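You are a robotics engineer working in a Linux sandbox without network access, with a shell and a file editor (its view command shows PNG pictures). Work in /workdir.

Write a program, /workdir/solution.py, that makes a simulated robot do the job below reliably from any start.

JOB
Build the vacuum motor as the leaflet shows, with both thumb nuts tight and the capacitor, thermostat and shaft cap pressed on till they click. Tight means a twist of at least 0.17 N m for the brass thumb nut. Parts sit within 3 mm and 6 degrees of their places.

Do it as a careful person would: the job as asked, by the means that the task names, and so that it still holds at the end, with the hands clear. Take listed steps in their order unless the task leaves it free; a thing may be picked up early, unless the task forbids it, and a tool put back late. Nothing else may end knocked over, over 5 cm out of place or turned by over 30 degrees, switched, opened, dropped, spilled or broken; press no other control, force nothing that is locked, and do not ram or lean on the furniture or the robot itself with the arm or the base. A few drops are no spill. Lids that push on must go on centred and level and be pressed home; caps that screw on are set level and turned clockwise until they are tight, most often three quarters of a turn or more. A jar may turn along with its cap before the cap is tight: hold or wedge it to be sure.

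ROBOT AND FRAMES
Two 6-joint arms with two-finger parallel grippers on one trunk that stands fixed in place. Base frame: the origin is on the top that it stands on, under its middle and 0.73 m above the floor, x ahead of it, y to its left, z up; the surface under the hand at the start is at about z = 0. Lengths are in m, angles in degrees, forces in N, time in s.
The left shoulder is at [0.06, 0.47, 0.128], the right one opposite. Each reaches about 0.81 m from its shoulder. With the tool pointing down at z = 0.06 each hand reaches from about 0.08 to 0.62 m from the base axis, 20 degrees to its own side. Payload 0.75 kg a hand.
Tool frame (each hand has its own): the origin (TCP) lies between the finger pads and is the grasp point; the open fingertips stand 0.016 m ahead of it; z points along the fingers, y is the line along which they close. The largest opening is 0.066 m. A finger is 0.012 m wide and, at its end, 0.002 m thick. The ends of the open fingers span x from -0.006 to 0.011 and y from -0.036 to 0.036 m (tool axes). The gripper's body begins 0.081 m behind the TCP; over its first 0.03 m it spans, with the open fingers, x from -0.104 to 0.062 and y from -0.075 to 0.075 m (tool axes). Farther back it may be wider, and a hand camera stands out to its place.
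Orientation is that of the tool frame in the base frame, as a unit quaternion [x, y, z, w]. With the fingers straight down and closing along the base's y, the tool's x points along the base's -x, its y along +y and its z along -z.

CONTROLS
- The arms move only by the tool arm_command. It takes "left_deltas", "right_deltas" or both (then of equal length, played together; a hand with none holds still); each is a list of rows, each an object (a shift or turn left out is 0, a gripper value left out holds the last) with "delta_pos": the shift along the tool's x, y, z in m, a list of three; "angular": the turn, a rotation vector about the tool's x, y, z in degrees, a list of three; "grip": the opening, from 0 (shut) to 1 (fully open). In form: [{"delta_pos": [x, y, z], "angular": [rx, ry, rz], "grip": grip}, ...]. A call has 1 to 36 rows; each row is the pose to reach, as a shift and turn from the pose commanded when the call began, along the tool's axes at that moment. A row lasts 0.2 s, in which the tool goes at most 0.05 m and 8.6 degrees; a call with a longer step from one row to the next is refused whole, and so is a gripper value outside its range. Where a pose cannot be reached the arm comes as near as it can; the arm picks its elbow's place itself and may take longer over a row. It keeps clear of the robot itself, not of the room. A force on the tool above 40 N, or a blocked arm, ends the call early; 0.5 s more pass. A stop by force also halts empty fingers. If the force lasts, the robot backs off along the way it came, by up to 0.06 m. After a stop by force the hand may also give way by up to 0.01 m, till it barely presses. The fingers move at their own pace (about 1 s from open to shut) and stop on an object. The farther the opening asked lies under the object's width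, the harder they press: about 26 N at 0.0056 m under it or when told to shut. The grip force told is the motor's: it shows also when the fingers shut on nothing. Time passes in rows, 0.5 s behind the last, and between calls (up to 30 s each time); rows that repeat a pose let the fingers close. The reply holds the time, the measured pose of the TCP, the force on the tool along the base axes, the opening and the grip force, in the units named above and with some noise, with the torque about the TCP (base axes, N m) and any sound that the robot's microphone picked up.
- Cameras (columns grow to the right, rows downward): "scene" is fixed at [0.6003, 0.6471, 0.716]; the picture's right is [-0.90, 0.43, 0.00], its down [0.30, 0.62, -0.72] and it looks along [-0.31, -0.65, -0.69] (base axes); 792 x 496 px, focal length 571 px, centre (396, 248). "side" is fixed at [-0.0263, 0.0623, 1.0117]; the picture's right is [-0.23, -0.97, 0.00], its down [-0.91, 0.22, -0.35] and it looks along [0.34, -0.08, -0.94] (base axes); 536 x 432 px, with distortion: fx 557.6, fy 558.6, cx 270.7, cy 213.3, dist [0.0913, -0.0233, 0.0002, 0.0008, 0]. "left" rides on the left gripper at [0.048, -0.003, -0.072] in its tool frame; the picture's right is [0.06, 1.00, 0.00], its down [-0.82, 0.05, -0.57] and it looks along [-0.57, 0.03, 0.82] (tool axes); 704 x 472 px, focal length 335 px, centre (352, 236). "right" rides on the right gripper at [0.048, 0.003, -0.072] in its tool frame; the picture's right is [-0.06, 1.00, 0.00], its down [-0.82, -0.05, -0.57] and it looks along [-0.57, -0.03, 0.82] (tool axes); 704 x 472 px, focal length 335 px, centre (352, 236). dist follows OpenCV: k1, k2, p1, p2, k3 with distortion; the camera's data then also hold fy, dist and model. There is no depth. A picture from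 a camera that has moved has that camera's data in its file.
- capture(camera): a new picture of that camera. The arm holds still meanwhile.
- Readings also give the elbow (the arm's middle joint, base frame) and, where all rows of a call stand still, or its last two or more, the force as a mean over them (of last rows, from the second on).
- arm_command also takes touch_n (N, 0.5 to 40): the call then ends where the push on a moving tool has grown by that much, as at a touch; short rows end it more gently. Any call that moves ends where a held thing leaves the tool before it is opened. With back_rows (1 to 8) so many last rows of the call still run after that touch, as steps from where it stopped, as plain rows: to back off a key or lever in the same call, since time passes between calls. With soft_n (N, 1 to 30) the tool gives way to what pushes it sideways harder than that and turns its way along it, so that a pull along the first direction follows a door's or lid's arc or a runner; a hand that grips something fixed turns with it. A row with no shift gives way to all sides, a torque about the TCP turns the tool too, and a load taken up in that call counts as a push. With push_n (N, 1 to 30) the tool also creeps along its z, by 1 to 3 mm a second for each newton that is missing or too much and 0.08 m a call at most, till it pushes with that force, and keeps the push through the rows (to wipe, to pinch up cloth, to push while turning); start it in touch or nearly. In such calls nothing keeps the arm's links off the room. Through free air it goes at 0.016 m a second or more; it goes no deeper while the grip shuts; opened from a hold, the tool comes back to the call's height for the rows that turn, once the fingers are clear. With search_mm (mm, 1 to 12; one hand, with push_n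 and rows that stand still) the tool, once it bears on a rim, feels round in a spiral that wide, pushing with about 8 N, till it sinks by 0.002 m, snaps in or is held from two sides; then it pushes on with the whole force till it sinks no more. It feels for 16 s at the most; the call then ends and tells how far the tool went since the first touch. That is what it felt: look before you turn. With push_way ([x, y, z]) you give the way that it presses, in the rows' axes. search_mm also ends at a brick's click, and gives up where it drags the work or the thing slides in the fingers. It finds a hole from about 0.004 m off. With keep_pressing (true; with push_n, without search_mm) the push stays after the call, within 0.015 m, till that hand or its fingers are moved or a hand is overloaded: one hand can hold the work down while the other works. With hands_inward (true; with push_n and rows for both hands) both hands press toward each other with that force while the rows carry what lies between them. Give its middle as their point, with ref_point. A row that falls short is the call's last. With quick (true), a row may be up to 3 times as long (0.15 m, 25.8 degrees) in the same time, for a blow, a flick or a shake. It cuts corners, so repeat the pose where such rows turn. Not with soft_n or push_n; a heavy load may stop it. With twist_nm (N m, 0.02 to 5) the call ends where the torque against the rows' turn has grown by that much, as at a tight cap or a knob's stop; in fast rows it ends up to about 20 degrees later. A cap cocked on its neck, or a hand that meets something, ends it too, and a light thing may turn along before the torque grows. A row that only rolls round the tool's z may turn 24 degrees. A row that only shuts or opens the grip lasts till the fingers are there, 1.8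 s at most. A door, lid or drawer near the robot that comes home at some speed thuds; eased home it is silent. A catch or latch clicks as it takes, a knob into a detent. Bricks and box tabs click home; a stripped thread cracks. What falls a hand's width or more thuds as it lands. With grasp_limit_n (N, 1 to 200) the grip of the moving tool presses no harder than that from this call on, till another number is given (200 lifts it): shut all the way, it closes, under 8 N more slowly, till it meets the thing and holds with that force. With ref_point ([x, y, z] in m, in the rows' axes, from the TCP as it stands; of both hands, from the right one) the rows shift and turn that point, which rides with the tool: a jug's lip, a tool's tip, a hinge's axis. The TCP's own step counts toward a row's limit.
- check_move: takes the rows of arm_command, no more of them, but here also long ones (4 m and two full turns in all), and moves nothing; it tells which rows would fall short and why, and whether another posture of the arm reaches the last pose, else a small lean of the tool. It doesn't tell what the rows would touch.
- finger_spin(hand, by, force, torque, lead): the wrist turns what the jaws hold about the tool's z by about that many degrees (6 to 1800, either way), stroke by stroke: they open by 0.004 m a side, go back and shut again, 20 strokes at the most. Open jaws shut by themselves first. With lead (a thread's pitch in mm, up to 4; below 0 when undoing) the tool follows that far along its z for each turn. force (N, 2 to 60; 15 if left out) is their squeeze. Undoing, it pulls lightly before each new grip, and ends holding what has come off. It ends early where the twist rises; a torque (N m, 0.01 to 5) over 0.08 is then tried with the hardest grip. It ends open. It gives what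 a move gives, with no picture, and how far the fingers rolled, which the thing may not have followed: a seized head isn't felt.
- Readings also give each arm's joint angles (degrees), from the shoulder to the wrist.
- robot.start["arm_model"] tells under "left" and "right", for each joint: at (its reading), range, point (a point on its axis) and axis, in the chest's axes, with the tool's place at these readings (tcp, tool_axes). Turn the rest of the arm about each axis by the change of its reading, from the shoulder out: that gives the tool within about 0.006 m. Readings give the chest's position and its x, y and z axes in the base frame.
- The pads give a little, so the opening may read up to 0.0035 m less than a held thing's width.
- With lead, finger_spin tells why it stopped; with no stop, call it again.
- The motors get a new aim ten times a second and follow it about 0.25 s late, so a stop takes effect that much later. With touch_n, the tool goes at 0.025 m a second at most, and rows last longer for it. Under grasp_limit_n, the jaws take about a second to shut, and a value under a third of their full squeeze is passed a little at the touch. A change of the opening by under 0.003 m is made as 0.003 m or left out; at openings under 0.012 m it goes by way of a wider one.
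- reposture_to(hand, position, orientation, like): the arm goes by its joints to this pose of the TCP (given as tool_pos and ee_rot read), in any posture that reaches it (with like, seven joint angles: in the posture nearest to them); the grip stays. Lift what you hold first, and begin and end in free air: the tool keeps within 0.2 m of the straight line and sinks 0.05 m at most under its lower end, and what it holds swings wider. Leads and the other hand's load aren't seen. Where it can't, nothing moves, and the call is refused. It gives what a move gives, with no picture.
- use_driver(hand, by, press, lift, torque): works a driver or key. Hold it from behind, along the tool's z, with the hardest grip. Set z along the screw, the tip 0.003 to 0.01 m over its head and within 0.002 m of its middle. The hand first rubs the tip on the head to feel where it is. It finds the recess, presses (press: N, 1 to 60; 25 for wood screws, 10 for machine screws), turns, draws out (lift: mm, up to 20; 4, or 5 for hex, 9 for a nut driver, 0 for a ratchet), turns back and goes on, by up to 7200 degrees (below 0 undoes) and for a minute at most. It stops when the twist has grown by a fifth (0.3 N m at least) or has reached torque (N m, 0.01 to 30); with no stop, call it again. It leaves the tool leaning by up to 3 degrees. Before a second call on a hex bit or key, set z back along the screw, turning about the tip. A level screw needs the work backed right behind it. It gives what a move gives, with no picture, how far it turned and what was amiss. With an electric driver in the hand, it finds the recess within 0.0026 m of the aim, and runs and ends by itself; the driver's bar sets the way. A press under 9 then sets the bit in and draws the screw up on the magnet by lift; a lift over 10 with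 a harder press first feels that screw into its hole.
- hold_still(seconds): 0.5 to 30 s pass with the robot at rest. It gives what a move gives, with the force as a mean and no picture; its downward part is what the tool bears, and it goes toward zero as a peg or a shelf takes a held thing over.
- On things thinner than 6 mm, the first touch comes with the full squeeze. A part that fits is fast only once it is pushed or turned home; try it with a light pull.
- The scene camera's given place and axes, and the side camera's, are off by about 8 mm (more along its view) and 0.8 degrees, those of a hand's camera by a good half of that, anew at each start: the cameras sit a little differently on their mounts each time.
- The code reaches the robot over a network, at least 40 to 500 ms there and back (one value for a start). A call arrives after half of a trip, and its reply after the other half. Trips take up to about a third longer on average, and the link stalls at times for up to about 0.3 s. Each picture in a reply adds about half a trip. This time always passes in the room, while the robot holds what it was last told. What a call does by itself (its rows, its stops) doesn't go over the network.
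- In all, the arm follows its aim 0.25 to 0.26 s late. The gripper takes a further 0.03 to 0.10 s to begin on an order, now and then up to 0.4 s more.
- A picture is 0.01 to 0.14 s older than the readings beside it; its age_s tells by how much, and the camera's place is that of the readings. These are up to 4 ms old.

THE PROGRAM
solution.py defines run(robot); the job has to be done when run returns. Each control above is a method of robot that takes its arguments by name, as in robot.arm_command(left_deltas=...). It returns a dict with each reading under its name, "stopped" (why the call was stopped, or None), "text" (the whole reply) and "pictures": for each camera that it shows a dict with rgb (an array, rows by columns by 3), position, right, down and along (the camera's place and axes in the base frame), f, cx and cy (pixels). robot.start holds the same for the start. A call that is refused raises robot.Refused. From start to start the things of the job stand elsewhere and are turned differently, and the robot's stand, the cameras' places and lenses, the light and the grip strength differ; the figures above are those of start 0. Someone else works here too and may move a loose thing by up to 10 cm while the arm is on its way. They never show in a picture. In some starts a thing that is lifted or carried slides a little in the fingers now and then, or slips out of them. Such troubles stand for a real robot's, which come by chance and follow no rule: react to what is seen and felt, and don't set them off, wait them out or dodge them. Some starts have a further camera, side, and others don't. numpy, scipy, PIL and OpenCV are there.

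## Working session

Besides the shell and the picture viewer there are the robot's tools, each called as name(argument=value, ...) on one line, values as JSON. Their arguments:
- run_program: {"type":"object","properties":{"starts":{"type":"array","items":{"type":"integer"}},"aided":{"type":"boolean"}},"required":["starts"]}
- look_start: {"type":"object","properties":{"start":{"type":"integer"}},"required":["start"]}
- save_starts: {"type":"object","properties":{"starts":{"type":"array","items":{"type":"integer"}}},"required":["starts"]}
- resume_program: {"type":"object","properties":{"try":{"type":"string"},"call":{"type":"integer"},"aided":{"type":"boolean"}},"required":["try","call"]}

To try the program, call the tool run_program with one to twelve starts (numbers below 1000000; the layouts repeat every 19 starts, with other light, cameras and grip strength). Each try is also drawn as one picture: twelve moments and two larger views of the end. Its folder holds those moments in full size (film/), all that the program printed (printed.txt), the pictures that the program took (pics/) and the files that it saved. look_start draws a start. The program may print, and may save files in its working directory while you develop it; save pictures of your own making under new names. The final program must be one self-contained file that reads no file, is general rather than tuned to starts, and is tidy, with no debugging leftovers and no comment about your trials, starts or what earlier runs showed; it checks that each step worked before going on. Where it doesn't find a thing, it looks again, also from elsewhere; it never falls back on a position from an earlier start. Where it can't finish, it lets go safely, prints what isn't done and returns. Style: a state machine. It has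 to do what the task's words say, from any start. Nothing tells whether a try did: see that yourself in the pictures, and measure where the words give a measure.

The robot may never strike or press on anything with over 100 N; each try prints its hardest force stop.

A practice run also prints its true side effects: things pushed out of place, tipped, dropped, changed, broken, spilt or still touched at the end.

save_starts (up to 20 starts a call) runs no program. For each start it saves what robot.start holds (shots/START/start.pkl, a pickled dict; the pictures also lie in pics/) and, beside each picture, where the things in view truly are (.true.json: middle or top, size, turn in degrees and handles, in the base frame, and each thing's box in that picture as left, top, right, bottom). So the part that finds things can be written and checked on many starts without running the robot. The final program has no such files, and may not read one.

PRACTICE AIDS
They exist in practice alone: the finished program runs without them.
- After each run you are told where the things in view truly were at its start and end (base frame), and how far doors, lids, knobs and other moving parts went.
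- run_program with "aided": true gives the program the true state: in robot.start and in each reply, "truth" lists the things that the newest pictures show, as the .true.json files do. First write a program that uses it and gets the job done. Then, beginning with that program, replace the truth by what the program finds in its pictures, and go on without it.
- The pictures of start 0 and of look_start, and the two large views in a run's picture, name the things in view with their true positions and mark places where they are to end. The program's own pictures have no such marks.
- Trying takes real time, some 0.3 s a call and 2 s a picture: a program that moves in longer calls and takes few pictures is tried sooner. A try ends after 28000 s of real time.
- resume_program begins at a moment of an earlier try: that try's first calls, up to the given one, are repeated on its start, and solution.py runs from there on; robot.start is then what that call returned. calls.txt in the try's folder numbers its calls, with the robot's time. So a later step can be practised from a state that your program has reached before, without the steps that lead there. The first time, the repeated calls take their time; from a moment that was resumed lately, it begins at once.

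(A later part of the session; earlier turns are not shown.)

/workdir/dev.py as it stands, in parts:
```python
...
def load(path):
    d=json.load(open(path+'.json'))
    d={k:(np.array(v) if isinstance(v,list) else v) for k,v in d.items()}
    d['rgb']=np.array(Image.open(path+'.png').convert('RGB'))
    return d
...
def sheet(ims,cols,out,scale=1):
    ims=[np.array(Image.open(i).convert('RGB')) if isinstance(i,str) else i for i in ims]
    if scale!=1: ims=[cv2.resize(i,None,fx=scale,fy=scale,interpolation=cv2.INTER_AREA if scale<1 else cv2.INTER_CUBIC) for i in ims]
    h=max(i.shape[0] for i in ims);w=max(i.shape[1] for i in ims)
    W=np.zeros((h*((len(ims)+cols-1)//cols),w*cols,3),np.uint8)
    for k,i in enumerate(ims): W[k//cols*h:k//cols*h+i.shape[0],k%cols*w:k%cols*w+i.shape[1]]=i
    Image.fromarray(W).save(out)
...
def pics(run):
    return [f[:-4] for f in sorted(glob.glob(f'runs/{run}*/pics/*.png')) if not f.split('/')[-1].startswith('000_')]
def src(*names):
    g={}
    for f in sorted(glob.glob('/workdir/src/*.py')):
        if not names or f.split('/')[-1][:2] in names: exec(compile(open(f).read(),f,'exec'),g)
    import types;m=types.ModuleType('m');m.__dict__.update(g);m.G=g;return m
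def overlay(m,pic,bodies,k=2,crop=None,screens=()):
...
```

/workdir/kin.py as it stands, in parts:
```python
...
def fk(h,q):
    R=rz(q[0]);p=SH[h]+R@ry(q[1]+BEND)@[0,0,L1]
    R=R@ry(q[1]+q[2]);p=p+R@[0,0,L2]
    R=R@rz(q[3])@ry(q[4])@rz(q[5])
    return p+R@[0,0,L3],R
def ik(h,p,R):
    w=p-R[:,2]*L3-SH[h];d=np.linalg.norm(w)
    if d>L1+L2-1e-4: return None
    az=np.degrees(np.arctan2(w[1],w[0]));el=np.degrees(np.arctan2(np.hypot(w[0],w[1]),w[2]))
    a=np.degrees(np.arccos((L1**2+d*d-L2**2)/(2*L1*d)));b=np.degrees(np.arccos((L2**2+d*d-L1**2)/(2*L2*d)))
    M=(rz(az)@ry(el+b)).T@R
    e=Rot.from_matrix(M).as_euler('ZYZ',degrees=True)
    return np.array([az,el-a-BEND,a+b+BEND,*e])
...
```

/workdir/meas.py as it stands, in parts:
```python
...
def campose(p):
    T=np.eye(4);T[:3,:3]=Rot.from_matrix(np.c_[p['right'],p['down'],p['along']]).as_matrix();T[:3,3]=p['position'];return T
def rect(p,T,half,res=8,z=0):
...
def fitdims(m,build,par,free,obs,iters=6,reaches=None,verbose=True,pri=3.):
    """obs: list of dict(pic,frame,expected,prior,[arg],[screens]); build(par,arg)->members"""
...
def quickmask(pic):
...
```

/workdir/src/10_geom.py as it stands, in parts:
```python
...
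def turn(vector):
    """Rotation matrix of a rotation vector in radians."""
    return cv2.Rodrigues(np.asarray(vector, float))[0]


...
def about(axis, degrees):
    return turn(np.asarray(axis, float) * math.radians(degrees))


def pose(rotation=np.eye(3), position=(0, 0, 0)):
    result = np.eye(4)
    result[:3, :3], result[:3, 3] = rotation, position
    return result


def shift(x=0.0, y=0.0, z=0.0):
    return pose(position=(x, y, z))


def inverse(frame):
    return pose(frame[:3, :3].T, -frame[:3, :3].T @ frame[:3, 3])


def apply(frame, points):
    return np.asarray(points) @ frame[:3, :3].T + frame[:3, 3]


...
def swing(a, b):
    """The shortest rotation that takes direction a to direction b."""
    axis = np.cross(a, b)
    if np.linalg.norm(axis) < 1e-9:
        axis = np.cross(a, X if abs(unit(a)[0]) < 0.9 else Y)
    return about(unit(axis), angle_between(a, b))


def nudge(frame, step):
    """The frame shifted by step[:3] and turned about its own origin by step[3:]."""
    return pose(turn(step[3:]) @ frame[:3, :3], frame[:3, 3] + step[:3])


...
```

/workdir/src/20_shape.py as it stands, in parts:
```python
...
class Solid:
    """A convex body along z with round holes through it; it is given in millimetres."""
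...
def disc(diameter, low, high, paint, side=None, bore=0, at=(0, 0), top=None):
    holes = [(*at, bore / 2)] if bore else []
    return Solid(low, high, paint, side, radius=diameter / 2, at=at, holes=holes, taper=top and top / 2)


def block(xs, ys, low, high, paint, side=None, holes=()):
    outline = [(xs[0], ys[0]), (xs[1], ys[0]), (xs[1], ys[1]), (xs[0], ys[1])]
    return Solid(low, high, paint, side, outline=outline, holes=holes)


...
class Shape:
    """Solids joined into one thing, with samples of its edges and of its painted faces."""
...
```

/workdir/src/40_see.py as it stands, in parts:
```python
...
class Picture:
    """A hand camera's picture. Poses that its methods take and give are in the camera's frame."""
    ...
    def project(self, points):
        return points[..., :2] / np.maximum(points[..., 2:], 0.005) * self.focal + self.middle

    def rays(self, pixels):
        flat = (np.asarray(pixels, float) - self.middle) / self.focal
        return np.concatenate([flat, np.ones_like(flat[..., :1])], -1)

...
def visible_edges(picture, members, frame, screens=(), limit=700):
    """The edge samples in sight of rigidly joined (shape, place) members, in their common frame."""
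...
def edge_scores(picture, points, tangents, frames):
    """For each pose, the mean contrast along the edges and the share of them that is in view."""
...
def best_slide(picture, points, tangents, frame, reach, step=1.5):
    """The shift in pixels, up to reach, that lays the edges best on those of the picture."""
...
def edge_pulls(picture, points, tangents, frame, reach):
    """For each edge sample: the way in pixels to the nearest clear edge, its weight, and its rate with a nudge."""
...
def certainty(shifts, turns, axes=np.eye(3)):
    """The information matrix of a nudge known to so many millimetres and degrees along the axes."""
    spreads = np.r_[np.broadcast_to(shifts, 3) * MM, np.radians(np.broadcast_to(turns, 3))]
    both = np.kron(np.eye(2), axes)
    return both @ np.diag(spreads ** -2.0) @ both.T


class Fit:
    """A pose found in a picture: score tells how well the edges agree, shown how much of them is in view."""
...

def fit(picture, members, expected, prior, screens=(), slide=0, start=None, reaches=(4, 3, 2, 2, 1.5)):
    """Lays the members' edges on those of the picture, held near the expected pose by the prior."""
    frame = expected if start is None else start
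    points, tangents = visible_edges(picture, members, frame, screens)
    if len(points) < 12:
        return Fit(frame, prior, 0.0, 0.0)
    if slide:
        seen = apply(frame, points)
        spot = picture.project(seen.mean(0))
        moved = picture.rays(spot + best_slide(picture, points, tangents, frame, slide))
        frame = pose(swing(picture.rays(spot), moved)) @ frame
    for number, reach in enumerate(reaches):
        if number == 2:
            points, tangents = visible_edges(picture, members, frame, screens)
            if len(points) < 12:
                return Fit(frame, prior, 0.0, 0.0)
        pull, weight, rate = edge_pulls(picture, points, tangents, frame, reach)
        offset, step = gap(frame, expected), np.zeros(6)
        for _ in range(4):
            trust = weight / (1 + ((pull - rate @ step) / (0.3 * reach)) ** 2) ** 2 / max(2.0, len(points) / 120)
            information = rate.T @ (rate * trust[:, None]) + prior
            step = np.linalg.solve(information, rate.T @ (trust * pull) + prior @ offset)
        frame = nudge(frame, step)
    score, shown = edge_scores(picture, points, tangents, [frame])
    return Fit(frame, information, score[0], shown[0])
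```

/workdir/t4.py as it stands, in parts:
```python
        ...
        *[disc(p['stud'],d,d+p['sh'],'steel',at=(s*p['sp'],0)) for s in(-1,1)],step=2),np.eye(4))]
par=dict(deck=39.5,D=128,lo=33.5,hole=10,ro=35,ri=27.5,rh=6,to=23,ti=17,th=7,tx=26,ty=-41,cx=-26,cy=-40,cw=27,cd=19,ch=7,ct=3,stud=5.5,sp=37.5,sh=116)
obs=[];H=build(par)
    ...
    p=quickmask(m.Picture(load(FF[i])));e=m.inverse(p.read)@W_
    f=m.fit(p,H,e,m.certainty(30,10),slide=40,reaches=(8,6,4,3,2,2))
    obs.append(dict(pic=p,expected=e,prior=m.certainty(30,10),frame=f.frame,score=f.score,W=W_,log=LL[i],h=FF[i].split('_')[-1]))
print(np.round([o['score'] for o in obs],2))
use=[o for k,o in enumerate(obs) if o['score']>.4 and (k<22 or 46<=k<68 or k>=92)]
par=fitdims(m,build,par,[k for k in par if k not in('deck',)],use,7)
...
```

View /workdir/v/a.png

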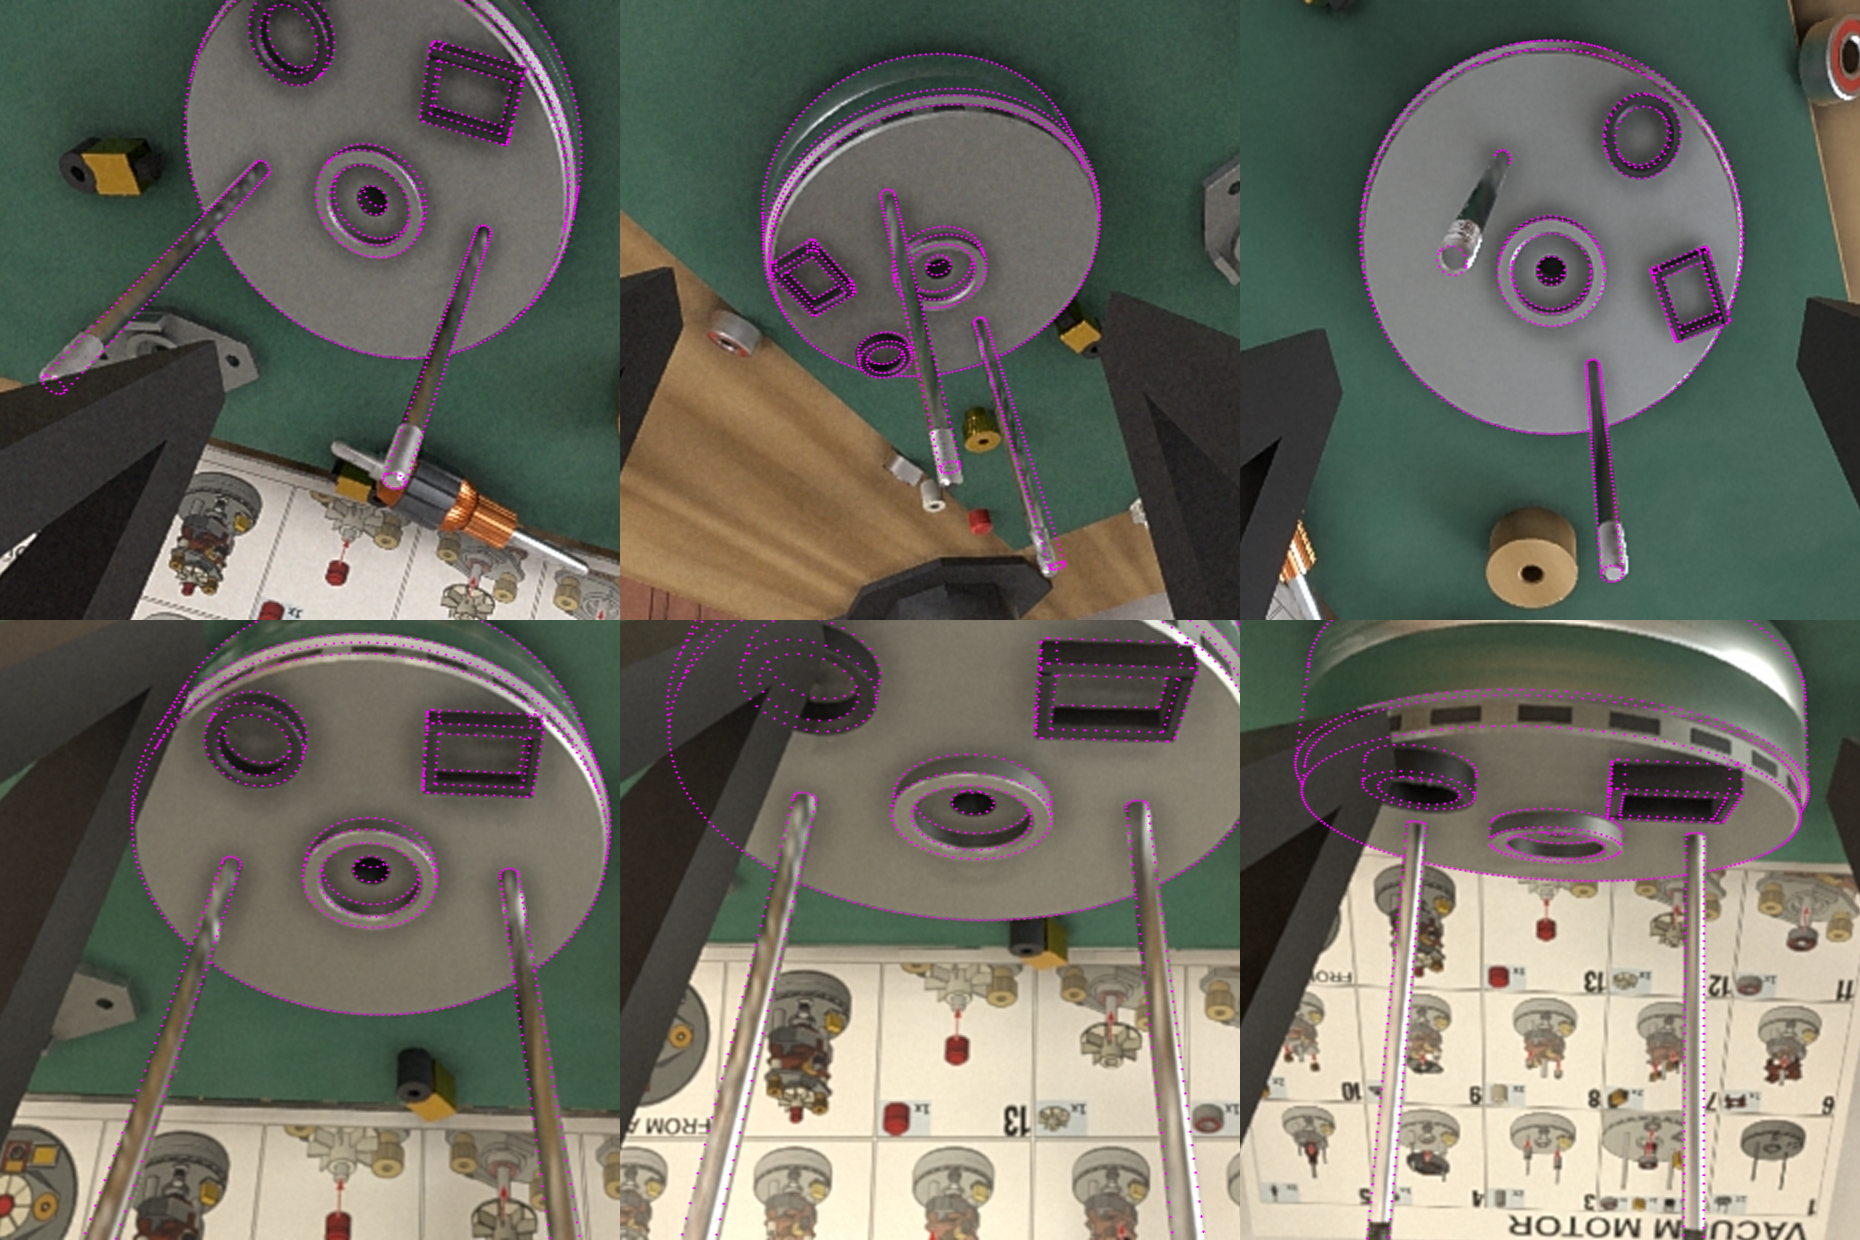

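```bash
cd /workdir; cat > t5.py <<'EOF'
from meas import *
import pickle,kin
from scipy.optimize import least_squares
m=src();C=pickle.load(open('cal1.pkl','rb'))
def tool(r,h): return m.pose(Rot.from_quat(r[h+'_ee_rot']).as_matrix(),r[h+'_tool_pos'])
for h,rg in(('left',range(0,46)),('right',range(46,92))):
    O=[C[i] for i in rg if C[i]['score']>.62]
    M=np.mean([m.inverse(tool(o['log']['r'],h))@o['read'] for o in O],0);M[:3,:3]=Rot.from_matrix(M[:3,:3]).as_matrix()
    Q=[]
    for o in O:
        T=o['read']@m.inverse(M);o['q']=kin.ik(h,T[:3,3],T[:3,:3]);o['qc']=kin.ik(h,*o['log']['cmd'][h])
    for k,o in enumerate(O):
        g=m.gap(o['read']@m.inverse(M),o['true']@m.inverse(M))
        if k%2==0 or k>20: print(k,np.round(o['q']),np.round(g[:3]*1000,1),np.round(np.degrees(g[3:]),2),round(o['score'],2),np.round(o['qc']-o['q'],1))
    def pred(x,o):
        q=o['q'];s=lambda a:np.sin(np.radians(a))
        p,R=kin.fk(h,q+x[:6]+np.array([0,x[12]*s(q[1]+11)+x[13]*s(q[1]+q[2]),x[14]*s(q[1]+q[2]),0,x[15]*s(q[1]+q[2]+q[4]),0]))
        return m.pose(R,p)@M@m.pose(m.turn(np.radians(x[9:12])),x[6:9]*.001)
    def res(x,raw=False):
        r=[m.gap(pred(x,o)@m.inverse(M),o['true']@m.inverse(M)) for o in O]
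        r=np.array(r)*[1000,1000,1000,57.3,57.3,57.3]
        if raw: return r
        return np.r_[(r/[1,1,1,.3,.3,.3]).ravel(),x/np.r_[[2]*6,[4]*3,[.5]*3,[1]*4]]
    s=least_squares(res,np.zeros(16),loss='soft_l1');print(h,np.round(s.x,2));r=res(s.x,True);print(r[:22].std(0),r[22:].std(0))
EOF
python3 t5.py
```

```text
0 [-75.  13.  80.  12.  74. -84.] [-2.4 12.1  0.4] [0.79 1.24 1.57] 0.75 [-0.1 -0.4 -0.8  0.1  0.  -0.2]
2 [-60.  26.  53.  -1. 102.  53.] [ 8.2 11.6  1.9] [0.75 2.12 1.11] 0.73 [ 0.1 -0.4 -0.6  0.1  0.   0. ]
4 [-54.   4.  94. -12.  64.  73.] [6.4 2.7 5. ] [ 2.75  1.35 -0.58] 0.63 [ 0.1 -1.5  0.  -0.5 -0.2  0.4]
6 [-63.  26.  60.  -3.  92.  56.] [ 8.6 10.4  2.9] [1.08 2.03 0.98] 0.72 [ 0.1 -2.3  0.5  0.  -0.5 -0.2]
8 [-67.  30.  50.   1. 106.  -6.] [-0.9  8.7  5. ] [ 2.6  -0.33  1.11] 0.68 [-0.1 -2.3  0.5 -0.  -0.3 -0. ]
10 [-68.  23.  63.   1.  95.  -5.] [ 4.3 13.8  3.8] [0.94 1.57 1.27] 0.75 [-0.  -2.2  0.6 -0.1 -0.7  0.3]
12 [-75.  20.  69.   4.  84. -84.] [-2.5 11.3  2. ] [1.23 1.01 1.36] 0.77 [-0.1 -1.7 -0.5  0.2 -0.1 -0.1]
14 [-68.  34.  44.   0. 104. -45.] [ 0.  13.5  5. ] [1.03 1.36 0.97] 0.8 [-0.1 -0.8  0.1 -0.1 -0.5 -0.1]
16 [-73.   4.  92.   7.  62. -73.] [-1.3 13.1 -1.8] [0.85 1.51 1.38] 0.73 [-0.1 -1.6 -0.1  0.2 -0.2 -0.1]
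18 [-66.   3.  96.   0.  63.  -0.] [ 2.5 10.5  0.7] [1.9  1.01 0.77] 0.64 [-0.1 -1.5 -0.3 -0.1 -0.1  0. ]
20 [-67.   3.  95.   0.  63.  -1.] [ 2.3 10.3  1.2] [2.19 1.01 0.88] 0.66 [-0.2 -0.3 -0.7  0.   0.1 -0.1]
21 [-67.   3.  95.   0.  64.  -0.] [ 2.6 10.1  1.2] [2.21 0.98 0.39] 0.64 [ 0.2 -0.3 -0.9 -0.2  0.3  0.1]
left [ 0.44 -0.56 -1.01 -0.24  2.49 -0.52  5.8  -3.24  0.82  0.47 -0.14 -0.2  -0.02  0.31  0.15  1.02]
[2.0945 1.6408 0.8387 0.5549 0.6502 0.7321] [nan nan nan nan nan nan]
0 [60. 22. 65.  3. 99. -8.] [2.3 7.9 0. ] [-0.75 -0.42  1.7 ] 0.76 [-0.1 -0.2 -0.9  0.   0.4  0. ]
2 [67. 21. 64. -0. 96. 19.] [ 2.1  4.4 -5. ] [ 0.8  -0.85  1.37] 0.78 [-0.1 -0.1 -1.2 -0.   0.4 -0.1]
4 [ 66.  28.  53.   0. 102.  -3.] [ 1.   5.7 -4.9] [ 0.79 -0.81  1.4 ] 0.81 [ 0.2 -1.9 -0.3  0.   0.1  0.3]
6 [ 52.   0.  98.  19.  62. -60.] [-0.8  6.6  1.5] [-0.26 -1.66  1.19] 0.74 [-0.1 -1.2 -0.5  0.1  0.2  0.2]
8 [ 64.  11.  84.   3.  71. -26.] [ 0.2  6.6 -2.7] [ 0.6  -1.02  1.51] 0.78 [-0.2 -1.8  0.   0.2 -0.4 -0.4]
10 [69. 11. 82. -1. 85. 16.] [ 2.4  5.1 -5.4] [ 0.92 -0.74  1.29] 0.81 [ 0.2 -1.6 -0.2 -0.1 -0.  -0.3]
12 [ 64.  31.  49.  -1. 102. -72.] [-3.   5.6 -4.8] [ 0.99 -0.42  1.16] 0.77 [ 0.  -1.4 -0.5  0.1  0.  -0.3]
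14 [64. 27. 57.  0. 95. 27.] [ 2.5  3.2 -4.2] [ 0.93 -0.91  1.34] 0.82 [ 0.2 -1.  -0.4 -0.1  0.1  0.4]
16 [72.  8. 87. -3. 78. 45.] [ 3.7  3.3 -4.5] [ 0.82 -0.74  1.27] 0.8 [ 0.3 -1.5 -0.2 -0.3 -0.   0.4]
18 [64. 24. 58.  4. 94. 24.] [ 2.1  3.5 -4.1] [ 0.9  -1.05  1.31] 0.8 [-0.  -0.9 -0.5 -0.2 -0.2  0.3]
20 [ 63.  14.  72.   0.  96. -23.] [ 1.   5.8 -6.2] [ 1.05 -0.67  1.76] 0.8 [ 0.1 -1.6 -0.2  0.  -0.   0.3]
21 [67. 30. 51. -2. 97. 67.] [ 3.   1.6 -3.8] [ 0.36 -0.71  1.19] 0.76 [ 0.1 -0.2 -1.1 -0.   0.2  0. ]
22 [66.  0. 99. -0. 63. -0.] [ 2.8  6.1 -3. ] [ 0.64 -1.02  1.86] 0.81 [-0.1 -0.7 -0.9  0.  -0.1  0.1]
23 [66.  1. 98. -0. 63. -0.] [ 5.9 10.6  2. ] [-1.25  0.24  1.91] 0.69 [-0.1 -0.2 -0.9  0.  -0.   0. ]
24 [66.  1. 98. -0. 63. -0.] [ 6.1 10.7  2.9] [-1.36  0.45  1.81] 0.68 [-0.1 -0.9 -0.   0.  -0.2  0. ]
25 [66.  0. 99.  0. 63. -0.] [ 2.6  6.  -3.2] [ 0.61 -1.09  1.94] 0.81 [-0.1 -1.4 -0.1 -0.  -0.3  0.1]
26 [ 66.  -0. 100.  -0.  63.  -0.] [0.2 3.7 2.4] [ 0.13 -0.44  0.28] 0.67 [-0.1 -1.4 -0.   0.  -0.4  0.1]
27 [ 66.  -1. 101.  -0.  62.  -0.] [0.4 3.  1.5] [ 0.33 -0.87  1.47] 0.65 [-0.1 -1.4 -0.2  0.  -0.2  0.1]
28 [ 66.  -1. 101.  -0.  62.  -0.] [-0.6  3.   1.3] [ 0.58 -0.64  0.08] 0.67 [-0.1 -0.6 -0.9  0.  -0.1  0.1]
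29 [ 66.  -1. 100.  -0.  62.  -0.] [1.1 3.7 2.4] [ 0.01 -0.66  1.55] 0.68 [-0.1 -0.2 -0.8  0.  -0.   0.1]
30 [ 66.  -1. 100.  -0.  62.   0.] [ 6.5 11.1  3.3] [-1.45  0.5   1.91] 0.69 [ 0.3 -0.2 -0.8 -0.2 -0.   0.4]
31 [ 67.  -1. 100.  -0.  62.   1.] [ 3.   5.9 -2.9] [ 0.53 -1.07  2.04] 0.8 [ 0.2 -0.1 -0.8 -0.2 -0.   0.4]
32 [ 66.  -1. 100.  -0.  62.   1.] [ 6.6 11.   3.2] [-1.37  0.6   1.71] 0.67 [-0.1 -0.2 -0.8  0.  -0.   0.1]
33 [66. -1. 99. -0. 62. -0.] [ 2.6  5.9 -3.1] [ 0.6  -1.11  1.92] 0.81 [-0.1 -0.2 -0.7  0.1 -0.   0. ]
34 [65. -1. 99.  0. 62. -1.] [ 6.2 11.1  3.1] [-1.44  0.39  1.75] 0.68 [-0.2 -0.2 -0.7  0.1 -0.1 -0. ]
35 [64. -1. 99.  0. 62. -1.] [ 5.8 11.2  2.9] [-1.44  0.34  1.7 ] 0.67 [-0.2 -0.2 -0.7  0.1 -0.1  0. ]
36 [64. -1. 99.  0. 62. -1.] [ 5.9 11.1  2.9] [-1.46  0.41  1.69] 0.68 [ 0.4 -0.2 -0.6 -0.2 -0.1  0.5]
37 [65. -1. 99.  0. 62. -0.] [ 5.9 11.2  3.4] [-1.43  0.48  1.67] 0.68 [ 0.3 -0.3 -0.7 -0.2 -0.   0.3]
38 [65. -1. 99.  0. 63. -0.] [1.9 5.  2.1] [-0.15 -0.63  1.64] 0.68 [ 0.2 -0.3 -0.9 -0.2  0.1  0.3]
39 [65. -1. 98.  0. 64. -0.] [1.2 5.2 1.9] [-0.09 -0.42  0.62] 0.69 [ 0.2 -0.5 -0.9 -0.2  0.1  0.3]
40 [65. -1. 98.  0. 63. -0.] [1.3 5.4 2.5] [-0.12 -0.28  0.47] 0.69 [ 0.2 -0.4 -0.3 -0.2 -0.2  0.3]
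41 [65. -1. 99.  0. 63. -0.] [ 6.3 11.4  3.4] [-1.44  0.51  1.68] 0.68 [ 0.2 -0.2 -0.2 -0.1 -0.3  0.3]
42 [ 65.  -1. 100.   0.  62.  -0.] [ 2.5  5.7 -3. ] [ 0.76 -0.9   1.33] 0.8 [ 0.2 -0.2 -0.2 -0.1 -0.2  0.3]
43 [ 65.  -1. 100.   0.  61.  -0.] [ 2.5  6.1 -3. ] [ 0.65 -0.9   1.4 ] 0.8 [ 0.2 -0.1 -0.2 -0.2 -0.3  0.3]
44 [ 65.  -1. 100.   0.  61.  -0.] [ 6.1 11.1  3.4] [-1.45  0.48  1.72] 0.67 [ 0.2 -0.2 -0.9 -0.1  0.2  0.3]
45 [ 65.  -1. 100.   0.  62.  -0.] [ 1.6  4.9 -0.5] [ 0.37 -0.72  0.86] 0.74 [ 0.2 -0.3 -0.8 -0.1 -0.   0.3]
right [ 0.47 -0.83 -1.27 -0.5   0.4  -0.92 -1.57 -2.72 10.39  0.01  0.18  0.08  1.1   0.19  0.06  2.8 ]
[0.5789 0.784  2.0086 0.4793 0.2335 0.2077] [2.3721 3.1255 2.5027 0.8999 0.6183 0.5494]
numpy/_core/_methods.py:222: RuntimeWarning: Degrees of freedom <= 0 for slice
  ret = _var(a, axis=axis, dtype=dtype, out=out, ddof=ddof,
numpy/_core/_methods.py:180: RuntimeWarning: invalid value encountered in divide
  arrmean = um.true_divide(arrmean, div, out=arrmean,
numpy/_core/_methods.py:211: RuntimeWarning: invalid value encountered in divide
  ret = um.true_divide(
```

```bash
cd /workdir; python3 - <<'EOF'
s=open('src/40_see.py').read()
i=s.index('def fit(picture')
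s=s[:i]+'''def settle(picture, points, tangents, frame, expected, prior, reaches):
    for reach in reaches:
        pull, weight, rate = edge_pulls(picture, points, tangents, frame, reach)
        offset, step = gap(frame, expected), np.zeros(6)
        for _ in range(3):
            trust = weight / (1 + ((pull - rate @ step) / (0.35 * reach)) ** 2) ** 2 / max(2.0, len(points) / 120)
            information = rate.T @ (rate * trust[:, None]) + prior
            step = np.linalg.solve(information, rate.T @ (trust * pull) + prior @ offset)
        frame = nudge(frame, step)
    score, shown = edge_scores(picture, points, tangents, [frame])
    return Fit(frame, information, score[0], shown[0])


def fit(picture, members, expected, prior, screens=(), slide=0, start=None, tries=0, reaches=(4, 3, 2)):
    """Lays the members' edges on those of the picture, held near the expected pose by the prior.

    slide is how many pixels off the start may be; tries is the number of jolts out of a false rest.
    """
    def merit(found):
        offset = gap(found.frame, expected)
        return found.score - 0.002 * offset @ prior @ offset

    frame = expected if start is None else start
    points, tangents = visible_edges(picture, members, frame, screens, 360)
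    if len(points) >= 12 and slide:
        spot = picture.project(apply(frame, points).mean(0))
        moved = picture.rays(spot + best_slide(picture, points, tangents, frame, slide))
        frame = pose(swing(picture.rays(spot), moved)) @ frame
        points, tangents = visible_edges(picture, members, frame, screens, 360)
    if len(points) < 12:
        return Fit(frame, prior, 0.0, 0.0)
    best = settle(picture, points, tangents, frame, expected, prior, reaches)
    chance = np.random.default_rng(0)
    for _ in range(tries):
        jolt = np.linalg.cholesky(np.linalg.inv(best.information + prior * 30)) @ chance.normal(size=6)
        rate = edge_pulls(picture, points[::8], tangents[::8], best.frame, 1)[2]
        jolt *= chance.uniform(1.5, 3.5) / np.sqrt(np.mean((rate @ jolt) ** 2))
        best = max(best, settle(picture, points, tangents, nudge(best.frame, jolt), expected, prior, (3, 2, 2)), key=merit)
    points, tangents = visible_edges(picture, members, best.frame, screens)
    if len(points) < 12:
        return Fit(frame, prior, 0.0, 0.0)
    return settle(picture, points, tangents, best.frame, expected, prior, (2, 1.5))


'''
open('src/40_see.py','w').write(s)
s=open('t4.py').read()
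s=s.replace("slide=40,reaches=(8,6,4,3,2,2))","slide=40,reaches=(6,4,3,2),tries=14)")
s=s.replace("par=dict(deck=39.5,D=128,lo=33.5,hole=10,ro=35,ri=27.5,rh=6,to=23,ti=17,th=7,tx=26,ty=-41,cx=-26,cy=-40,cw=27,cd=19,ch=7,ct=3,stud=5.5,sp=37.5,sh=116)","par=dict(deck=42,D=128,lo=36,hole=9.6,ro=35.8,ri=26.8,rh=5,to=22.7,ti=16.5,th=6,tx=27,ty=-42,cx=-26,cy=-41,cw=26.3,cd=19.3,ch=6,ct=2.7,stud=5,sp=38,sh=115)")
s=s.replace("use,7)","use,3,[2,1.5,1.5])").replace("o['score']>.4","o['score']>.55")
open('t4.py','w').write(s)
s=open('t5.py').read().replace("if k%2==0 or k>20:","if k>20 and h=='left' or k>36:")
open('t5.py','w').write(s)
EOF
time python3 t4.py; python3 t5.py
```

```text
[0.75 0.72 0.73 0.57 0.75 0.7  0.41 0.74 0.35 0.75 0.75 0.75 0.75 0.74 0.77 0.63 0.8  0.77 0.67 0.73 0.73 0.6  0.63 0.64 0.75 0.74 0.7  0.74 0.74 0.73 0.73 0.75 0.75 0.74 0.75 0.75 0.7  0.73 0.72
 0.64 0.63 0.65 0.62 0.73 0.74 0.57 0.78 0.79 0.78 0.79 0.81 0.78 0.77 0.8  0.78 0.77 0.8  0.79 0.76 0.78 0.81 0.8  0.8  0.78 0.8  0.79 0.8  0.76 0.81 0.81 0.81 0.81 0.81 0.8  0.79 0.81 0.81 0.81
 0.81 0.82 0.82 0.81 0.81 0.81 0.82 0.81 0.81 0.81 0.81 0.8  0.81 0.81 0.73 0.69 0.7  0.76 0.76 0.64 0.66 0.64 0.61]
score 0.744 D=127.86(0.03) lo=35.68(0.05) hole=9.63(0.06) ro=35.77(0.03) ri=26.80(0.04) rh=4.68(0.04) to=22.70(0.03) ti=16.57(0.04) th=5.53(0.06) tx=27.11(0.03) ty=-41.86(0.02) cx=-25.88(0.02) cy=-40.87(0.02) cw=26.32(0.03) cd=19.39(0.03) ch=5.77(0.05) ct=2.76(0.02) stud=4.96(0.02) sp=38.06(0.02) sh=114.79(0.07)
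21 [-66.   4.  95.   0.  63.  -0.] [ 5.  13.4  3.3] [1.25 2.14 0.79] 0.74 [-0.1 -1.5 -0.1 -0.  -0.2  0. ]
22 [-66.   3.  96.   0.  63.  -0.] [ 4.9 13.2  3.4] [1.24 2.16 0.94] 0.75 [-0.1 -1.4 -0.3 -0.1 -0.1  0. ]
23 [-66.   2.  97.   0.  63.  -0.] [ 5.1 13.2  3.1] [1.27 2.14 0.92] 0.74 [-0.  -1.3 -0.2 -0.1 -0.1  0.1]
24 [-66.   2.  97.   0.  63.  -0.] [ 4.8 13.3  3.2] [1.24 2.12 0.81] 0.75 [-0.1 -0.6 -1.1 -0.1  0.1  0. ]
25 [-66.   2.  96.   0.  63.  -0.] [ 5.  13.2  3. ] [1.26 2.18 0.93] 0.74 [-0.  -0.1 -0.9 -0.1  0.2  0. ]
26 [-66.   2.  96.   0.  63.   0.] [ 4.8 13.2  3. ] [1.19 2.13 0.84] 0.73 [ 0.2 -0.1 -0.9 -0.3  0.2  0.2]
27 [-65.   2.  95.  -0.  63.   1.] [ 4.6 13.3  3.2] [1.23 2.15 0.91] 0.74 [ 0.3 -0.2 -0.8 -0.3  0.1  0.2]
28 [-66.   2.  95.  -0.  63.   1.] [ 4.7 13.3  3.5] [1.27 2.21 0.89] 0.75 [-0.1 -0.2 -0.8 -0.   0.1 -0.1]
29 [-66.   3.  95.   0.  63.  -0.] [ 5.  13.4  3. ] [1.23 2.13 0.84] 0.76 [-0.  -0.2 -0.7 -0.   0.   0. ]
30 [-67.   3.  95.   0.  63.  -1.] [ 4.8 13.4  3. ] [1.25 2.11 0.87] 0.75 [-0.1 -0.2 -0.7  0.   0.1 -0.1]
31 [-67.   3.  95.   0.  63.  -1.] [ 5.  13.7  3.3] [1.26 2.11 0.87] 0.75 [-0.2 -0.3 -0.7  0.   0.1 -0.1]
32 [-67.   3.  95.   0.  63.  -1.] [ 5.3 13.6  2.7] [1.17 2.19 0.87] 0.74 [ 0.2 -0.2 -0.7 -0.2  0.   0.2]
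33 [-67.   3.  95.   0.  63.  -0.] [ 4.9 13.4  3.1] [1.27 2.16 0.91] 0.74 [ 0.2 -0.2 -0.7 -0.2  0.1  0.2]
34 [-67.   3.  95.   0.  64.  -0.] [ 4.9 13.3  3.1] [1.28 2.13 0.83] 0.74 [ 0.2 -0.3 -1.  -0.2  0.3  0.1]
35 [-67.   3.  94.   0.  64.  -0.] [5.6 9.4 7.4] [2.45 3.39 2.64] 0.63 [ 0.1 -0.3 -0.3 -0.2 -0.1  0.1]
36 [-67.   3.  95.   0.  63.  -0.] [ 4.4 13.3  3.2] [1.13 2.52 1.7 ] 0.73 [ 0.1 -0.3 -0.1 -0.2 -0.2  0.1]
37 [-67.   3.  96.   0.  62.  -0.] [ 4.8 13.2  3. ] [1.2  2.14 0.97] 0.74 [ 0.2 -0.1 -0.3 -0.2 -0.1  0.2]
38 [-67.   3.  96.   0.  62.  -0.] [ 4.9 13.2  2.9] [1.23 2.21 0.99] 0.75 [ 0.2 -0.2 -0.9 -0.2  0.4  0.1]
left [ 0.96  0.02 -1.08 -0.84  2.7  -0.14  6.03 -2.15 -4.37 -0.02 -0.41 -0.35 -0.03  0.21 -0.06  0.84]
[0.3148 0.3904 0.4709 0.2044 0.2115 0.1888] [0.2571 0.9576 1.0324 0.2938 0.2973 0.4492]
37 [65. -1. 99.  0. 62. -0.] [2.1 5.8 0.1] [ 0.55 -1.03  1.51] 0.81 [ 0.3 -0.3 -0.7 -0.2 -0.   0.3]
38 [65. -1. 99.  0. 63. -0.] [2.4 5.9 0.1] [ 0.49 -1.05  1.66] 0.82 [ 0.2 -0.3 -0.9 -0.2  0.1  0.3]
39 [65. -1. 98.  0. 64. -0.] [2.  5.4 0.1] [ 0.54 -0.99  1.54] 0.81 [ 0.2 -0.5 -0.9 -0.2  0.1  0.3]
40 [65. -1. 98.  0. 63. -0.] [2.2 5.9 0.2] [ 0.45 -1.02  1.6 ] 0.81 [ 0.2 -0.4 -0.3 -0.2 -0.2  0.3]
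41 [65. -1. 99.  0. 63. -0.] [2.4 6.2 0.2] [ 0.42 -1.01  1.55] 0.81 [ 0.2 -0.2 -0.2 -0.1 -0.3  0.3]
42 [ 65.  -1. 100.   0.  62.  -0.] [ 2.2  5.6 -0. ] [ 0.59 -1.07  1.5 ] 0.81 [ 0.2 -0.2 -0.2 -0.1 -0.2  0.3]
43 [ 65.  -1. 100.   0.  61.  -0.] [ 2.   5.5 -0.2] [ 0.68 -0.95  1.31] 0.81 [ 0.2 -0.1 -0.2 -0.2 -0.3  0.3]
44 [ 65.  -1. 100.   0.  61.  -0.] [ 2.3  5.9 -0.1] [ 0.54 -1.04  1.59] 0.81 [ 0.2 -0.2 -0.9 -0.1  0.2  0.3]
45 [ 65.  -1. 100.   0.  62.  -0.] [2.3 5.8 0.1] [ 0.45 -1.08  1.69] 0.81 [ 0.2 -0.3 -0.8 -0.1 -0.   0.3]
right [ 0.43 -0.33  0.14 -0.43 -0.78 -1.03 -1.32  1.21  5.22 -0.07  0.07  0.    0.04  0.01  0.05  0.2 ]
[0.3513 0.5327 0.6022 0.2205 0.161  0.1385] [0.1746 0.2036 0.1354 0.0801 0.0419 0.133 ]
real	0m44.256s
user	0m43.540s
sys	0m1.692s
```

```bash
cd /workdir; cat > t6.py <<'EOF'
from meas import *
m=src();F=pics('004')
out=[]
for i,c,yaw,z,half in((2,(.38,.355),-152,.042,55),(23,(.46,.205),-90,.034,55),(57,(.435,-.16),-90,.018,55),(19,(.347,.14),137,.0305,85),(53,(.367,-.181),-65,.030,27.5),(41,(.446,-.327),0,.02,35)):
    p=load(F[i]);out.append(rect(p,m.inverse(campose(p))@m.pose(m.about(m.Z,yaw),(*c,z)),half,310/half))
sheet(out,3,'v/a.png')
EOF
python3 t6.py
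```

```text
(no output)
```

View /workdir/v/a.png

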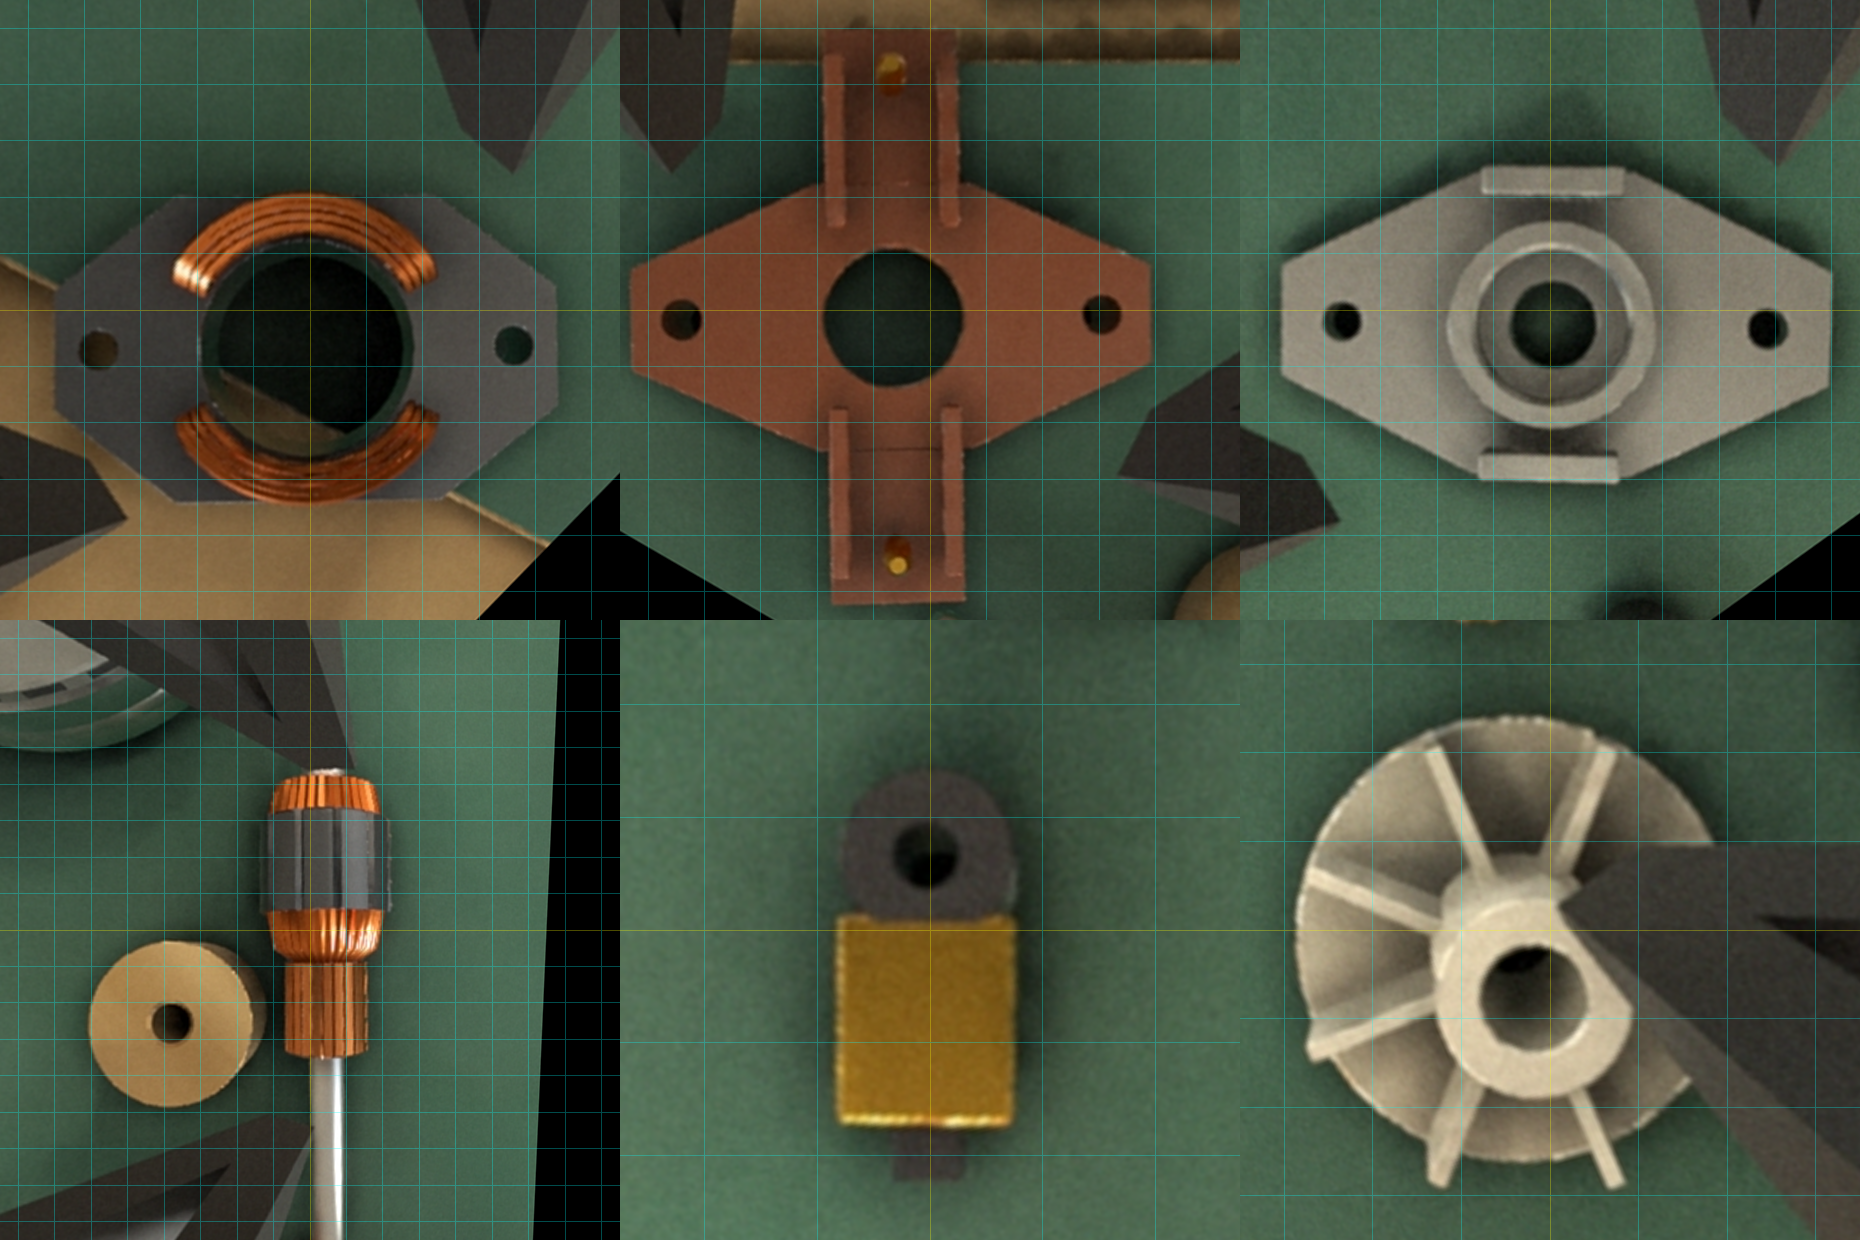

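```bash
cd /workdir; cat > t7.py <<'EOF'
from meas import *
import sys
m=src();F=pics('004');disc,block,plate,Shape,Solid=m.disc,m.block,m.plate,m.Shape,m.Solid
I=np.eye(4)
def arcs(p,lo,hi):
    o=[]
    for c in(90,270):
        A=np.radians(c+np.linspace(-p['ang'],p['ang'],5))
        for a,b in zip(A,A[1:]):
            o.append(Solid(lo,hi,'copper',outline=[(r*np.cos(t),r*np.sin(t)) for r,t in((p['r0'],a),(p['r1'],a),(p['r1'],b),(p['r0'],b))]))
    return o
def coil(p,a=None): return [(Shape(plate([(46,p['y0']),(p['x1'],p['y1'])],p['lo'],p['hi'],'iron',holes=[(0,0,p['bore']/2),(38,0,p['h']/2),(-38,0,p['h']/2)]),*arcs(p,p['hi'],p['top'])),I)]
def bplate(p,a=None):
    lo,hi=p['lo'],p['hi'];ho=[(0,0,p['bore']/2)]
    return [(Shape(plate([(p['x0'],p['y0']),(p['x1'],p['y1'])],lo,hi,'brown',holes=ho+[(38,0,p['h']/2),(-38,0,p['h']/2)]),
      *[block((-p['bw'],p['bw']),sorted((s*20,s*p['L'])),lo,hi,'brown') for s in(-1,1)],
      *[block(sorted((t*p['w0'],t*p['w1'])),sorted((s*p['wa'],s*p['wb'])),hi,hi+p['wh'],'brown') for s in(-1,1) for t in(-1,1)],
      *[disc(p['pin'],hi,p['top'],'brass',at=(0,s*p['py'])) for s in(-1,1)],
      *[disc(p['leg'],0,lo,'brown',at=(s*38,0),bore=p['h']) for s in(-1,1)]),I)]
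def bracket(p,a=None):
    return [(Shape(plate([(p['x0'],p['y0']),(p['x1'],p['y1'])],0,p['t'],'grey',holes=[(0,0,p['bore']/2),(38,0,p['h']/2),(-38,0,p['h']/2)]),
      disc(p['ro'],p['t'],p['rt'],'grey',bore=p['ri']),*[block((-p['tw'],p['tw']),sorted((s*p['ty'],s*p['y1'])),p['t'],p['tt'],'grey') for s in(-1,1)]),I)]
def arma(p,a=None):
    return [(Shape(disc(p['d0'],0,p['z0'],'steel'),disc(p['d1'],p['z0'],p['z1'],'steel'),disc(p['w0'],p['z1'],p['z2'],'copper',top=p['w1']),disc(p['core'],p['z2'],p['z3'],'iron'),
      disc(p['w2'],p['z3'],p['z4'],'copper',top=p['w3']),disc(p['com'],p['z4'],p['z5'],'copper'),disc(p['d2'],p['z5'],160,'steel')),I)]
def brush(p,a=None):
    return [(Shape(disc(16,0,p['eh'],'black',bore=p['h']),block((-p['w'],p['w']),(-p['b'],-p['a']),0,18,'brass'),block((-p['cw'],p['cw']),(-28,-p['b']),p['c0'],p['c1'],'black'),step=1),I)]
def tube(p,a=None): return [(Shape(disc(p['d'],0,p['H'],'steel',bore=p['h']),step=1),I)]
def bearing(p,a=None): return [(Shape(disc(26,0,p['H'],'steel',bore=p['ro']),disc(p['ro'],.2,p['H']-.2,'red',bore=p['ri']),disc(p['ri'],0,p['H'],'steel',bore=p['h']),step=1),I)]
def nut(p,a=None): return [(Shape(disc(22,p['z'],22,'brass',bore=p['h']),disc(p['d'],0,p['z'],'brass',bore=p['h']),step=1),I)]
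def thermo(p,a=None): return [(Shape(disc(p['d'],0,p['z'],'black'),disc(p['d2'],p['z'],p['H'],'steel'),step=1),I)]
def capac(p,a=None): return [(Shape(block((-p['w']/2,p['w']/2),(-p['t']/2,p['t']/2),0,p['H'],'yellow'),step=1),I)]
def P(x,y,z,yaw,R=np.eye(3),o=(0,0,0)): return m.pose(m.about(m.Z,yaw)@R,(x,y,z))@m.shift(*o)
LY=m.about(m.X,90)
J=dict(coil=(coil,dict(y0=11,x1=24,y1=28,lo=6,hi=30,bore=39,h=7.2,r0=20.5,r1=28,ang=55,top=36),range(4),P(.38,.355,.012,-152),[]),
 plate=(bplate,dict(x0=47,y0=9,x1=14,y1=24,lo=14,hi=19,bore=25.5,h=7,bw=12,L=52,w0=9,w1=12,wa=16,wb=47,wh=6,pin=4,top=34,py=43,leg=16),range(21,25),P(.46,.205,.012,-90),[]),
 bracket=(bracket,dict(x0=49,y0=10,x1=14,y1=27,t=6,bore=15,h=7,ro=36,ri=27,rt=11,tw=12,ty=22,tt=14),range(55,59),P(.435,-.16,.012,-90),[]),
 arma=(arma,dict(d0=9,z0=22,d1=13,z1=27,w0=25,w1=31,z2=37,core=36,z3=65,w2=31,w3=26,z4=79,com=22.5,z5=105,d2=9),range(17,21),P(.347,.14,.0305,137,LY,(0,0,-.08)),[]),
 brush=(brush,dict(eh=18,h=5.6,w=8,a=5.5,b=24,cw=3.2,c0=4,c1=14),range(51,55),P(.367,-.181,.012,-65,o=(0,.01,0)),[]),
 spacer=(tube,dict(d=16,H=32,h=7),range(10,14),P(.164,.183,0,0),['d']),
 nylon=(tube,dict(d=16,H=19,h=7),range(43,47),P(.385,-.265,.012,0),['d']),
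 bearing=(bearing,dict(H=12,ro=22,ri=14.5,h=10),range(47,51),P(.335,-.269,.012,0),[]),
 nut=(nut,dict(z=10,d=15,h=6),range(39,43),P(.44,-.28,.012,0),[]),
)
out=[]
for k in sys.argv[1:] or J:
    b,par,idx,W,fix=J[k];obs=[];mem=b(par)
    for i in idx:
        p=quickmask(m.Picture(load(F[i])));e=m.inverse(p.read)@W;pr=m.certainty(6,2.5)
        f=m.fit(p,mem,e,pr,slide=40,tries=8)
        obs.append(dict(pic=p,expected=e,prior=pr,frame=f.frame))
    print(k,end=' ');par=fitdims(m,b,par,[q for q in par if q not in fix],obs,8,[4,4,3,3,2,2,1.5,1.5],pri=2)
    out+=[overlay(m,o['pic'],[(b(par),o['frame'])],2 if k in('coil','plate','bracket') else 1.3 if k=='arma' else 4,460) for o in obs[:2]]
sheet(out,4,'v/a.png')
EOF
python3 t7.py
```

```text
coil score 0.663 y0=10.99(0.08) x1=24.68(0.11) y1=27.60(0.05) lo=5.71(1.02) hi=27.89(1.02) bore=38.89(0.06) h=6.82(0.09) r0=20.72(0.04) r1=27.65(0.04) ang=54.78(0.18) top=34.37(1.02)
plate score 0.705 x0=47.10(0.08) y0=9.07(0.05) x1=14.01(0.24) y1=24.14(0.11) lo=15.50(0.33) hi=20.15(0.32) bore=25.47(0.06) h=6.79(0.09) bw=12.18(0.04) L=51.95(0.09) w0=8.38(0.03) w1=11.69(0.03) wa=16.26(0.09) wb=45.87(0.11) wh=4.29(0.07) pin=3.70(0.08) top=35.26(0.36) py=42.43(0.09) leg=16.44(0.19)
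bracket score 0.784 x0=49.02(0.08) y0=10.10(0.05) x1=14.97(0.12) y1=26.66(0.06) t=5.45(0.10) bore=15.21(0.08) h=6.47(0.08) ro=35.85(0.08) ri=26.29(0.09) rt=9.96(0.12) tw=11.91(0.06) ty=21.85(0.05) tt=13.14(0.11)
arma score 0.580 d0=7.66(0.15) z0=22.48(0.34) d1=11.78(0.67) z1=29.01(0.38) w0=24.50(0.36) w1=29.55(0.41) z2=39.11(0.29) core=35.48(0.11) z3=66.74(0.28) w2=32.94(0.33) w3=25.56(0.31) z4=80.62(0.28) com=22.27(0.09) z5=105.70(0.26) d2=9.17(0.11)
brush score 0.601 eh=17.74(0.16) h=5.47(0.09) w=8.13(0.04) a=6.01(0.10) b=24.57(0.11) cw=3.17(0.10) c0=3.07(0.34) c1=14.05(0.18)
spacer score 0.599 H=31.45(0.41) h=6.35(0.11)
nylon score 0.849 H=17.97(0.21) h=6.19(0.09)
bearing score 0.867 H=11.45(0.03) ro=20.91(0.06) ri=14.90(0.05) h=9.45(0.09)
nut score 0.746 z=9.91(0.14) d=14.34(0.26) h=5.74(0.11)
```

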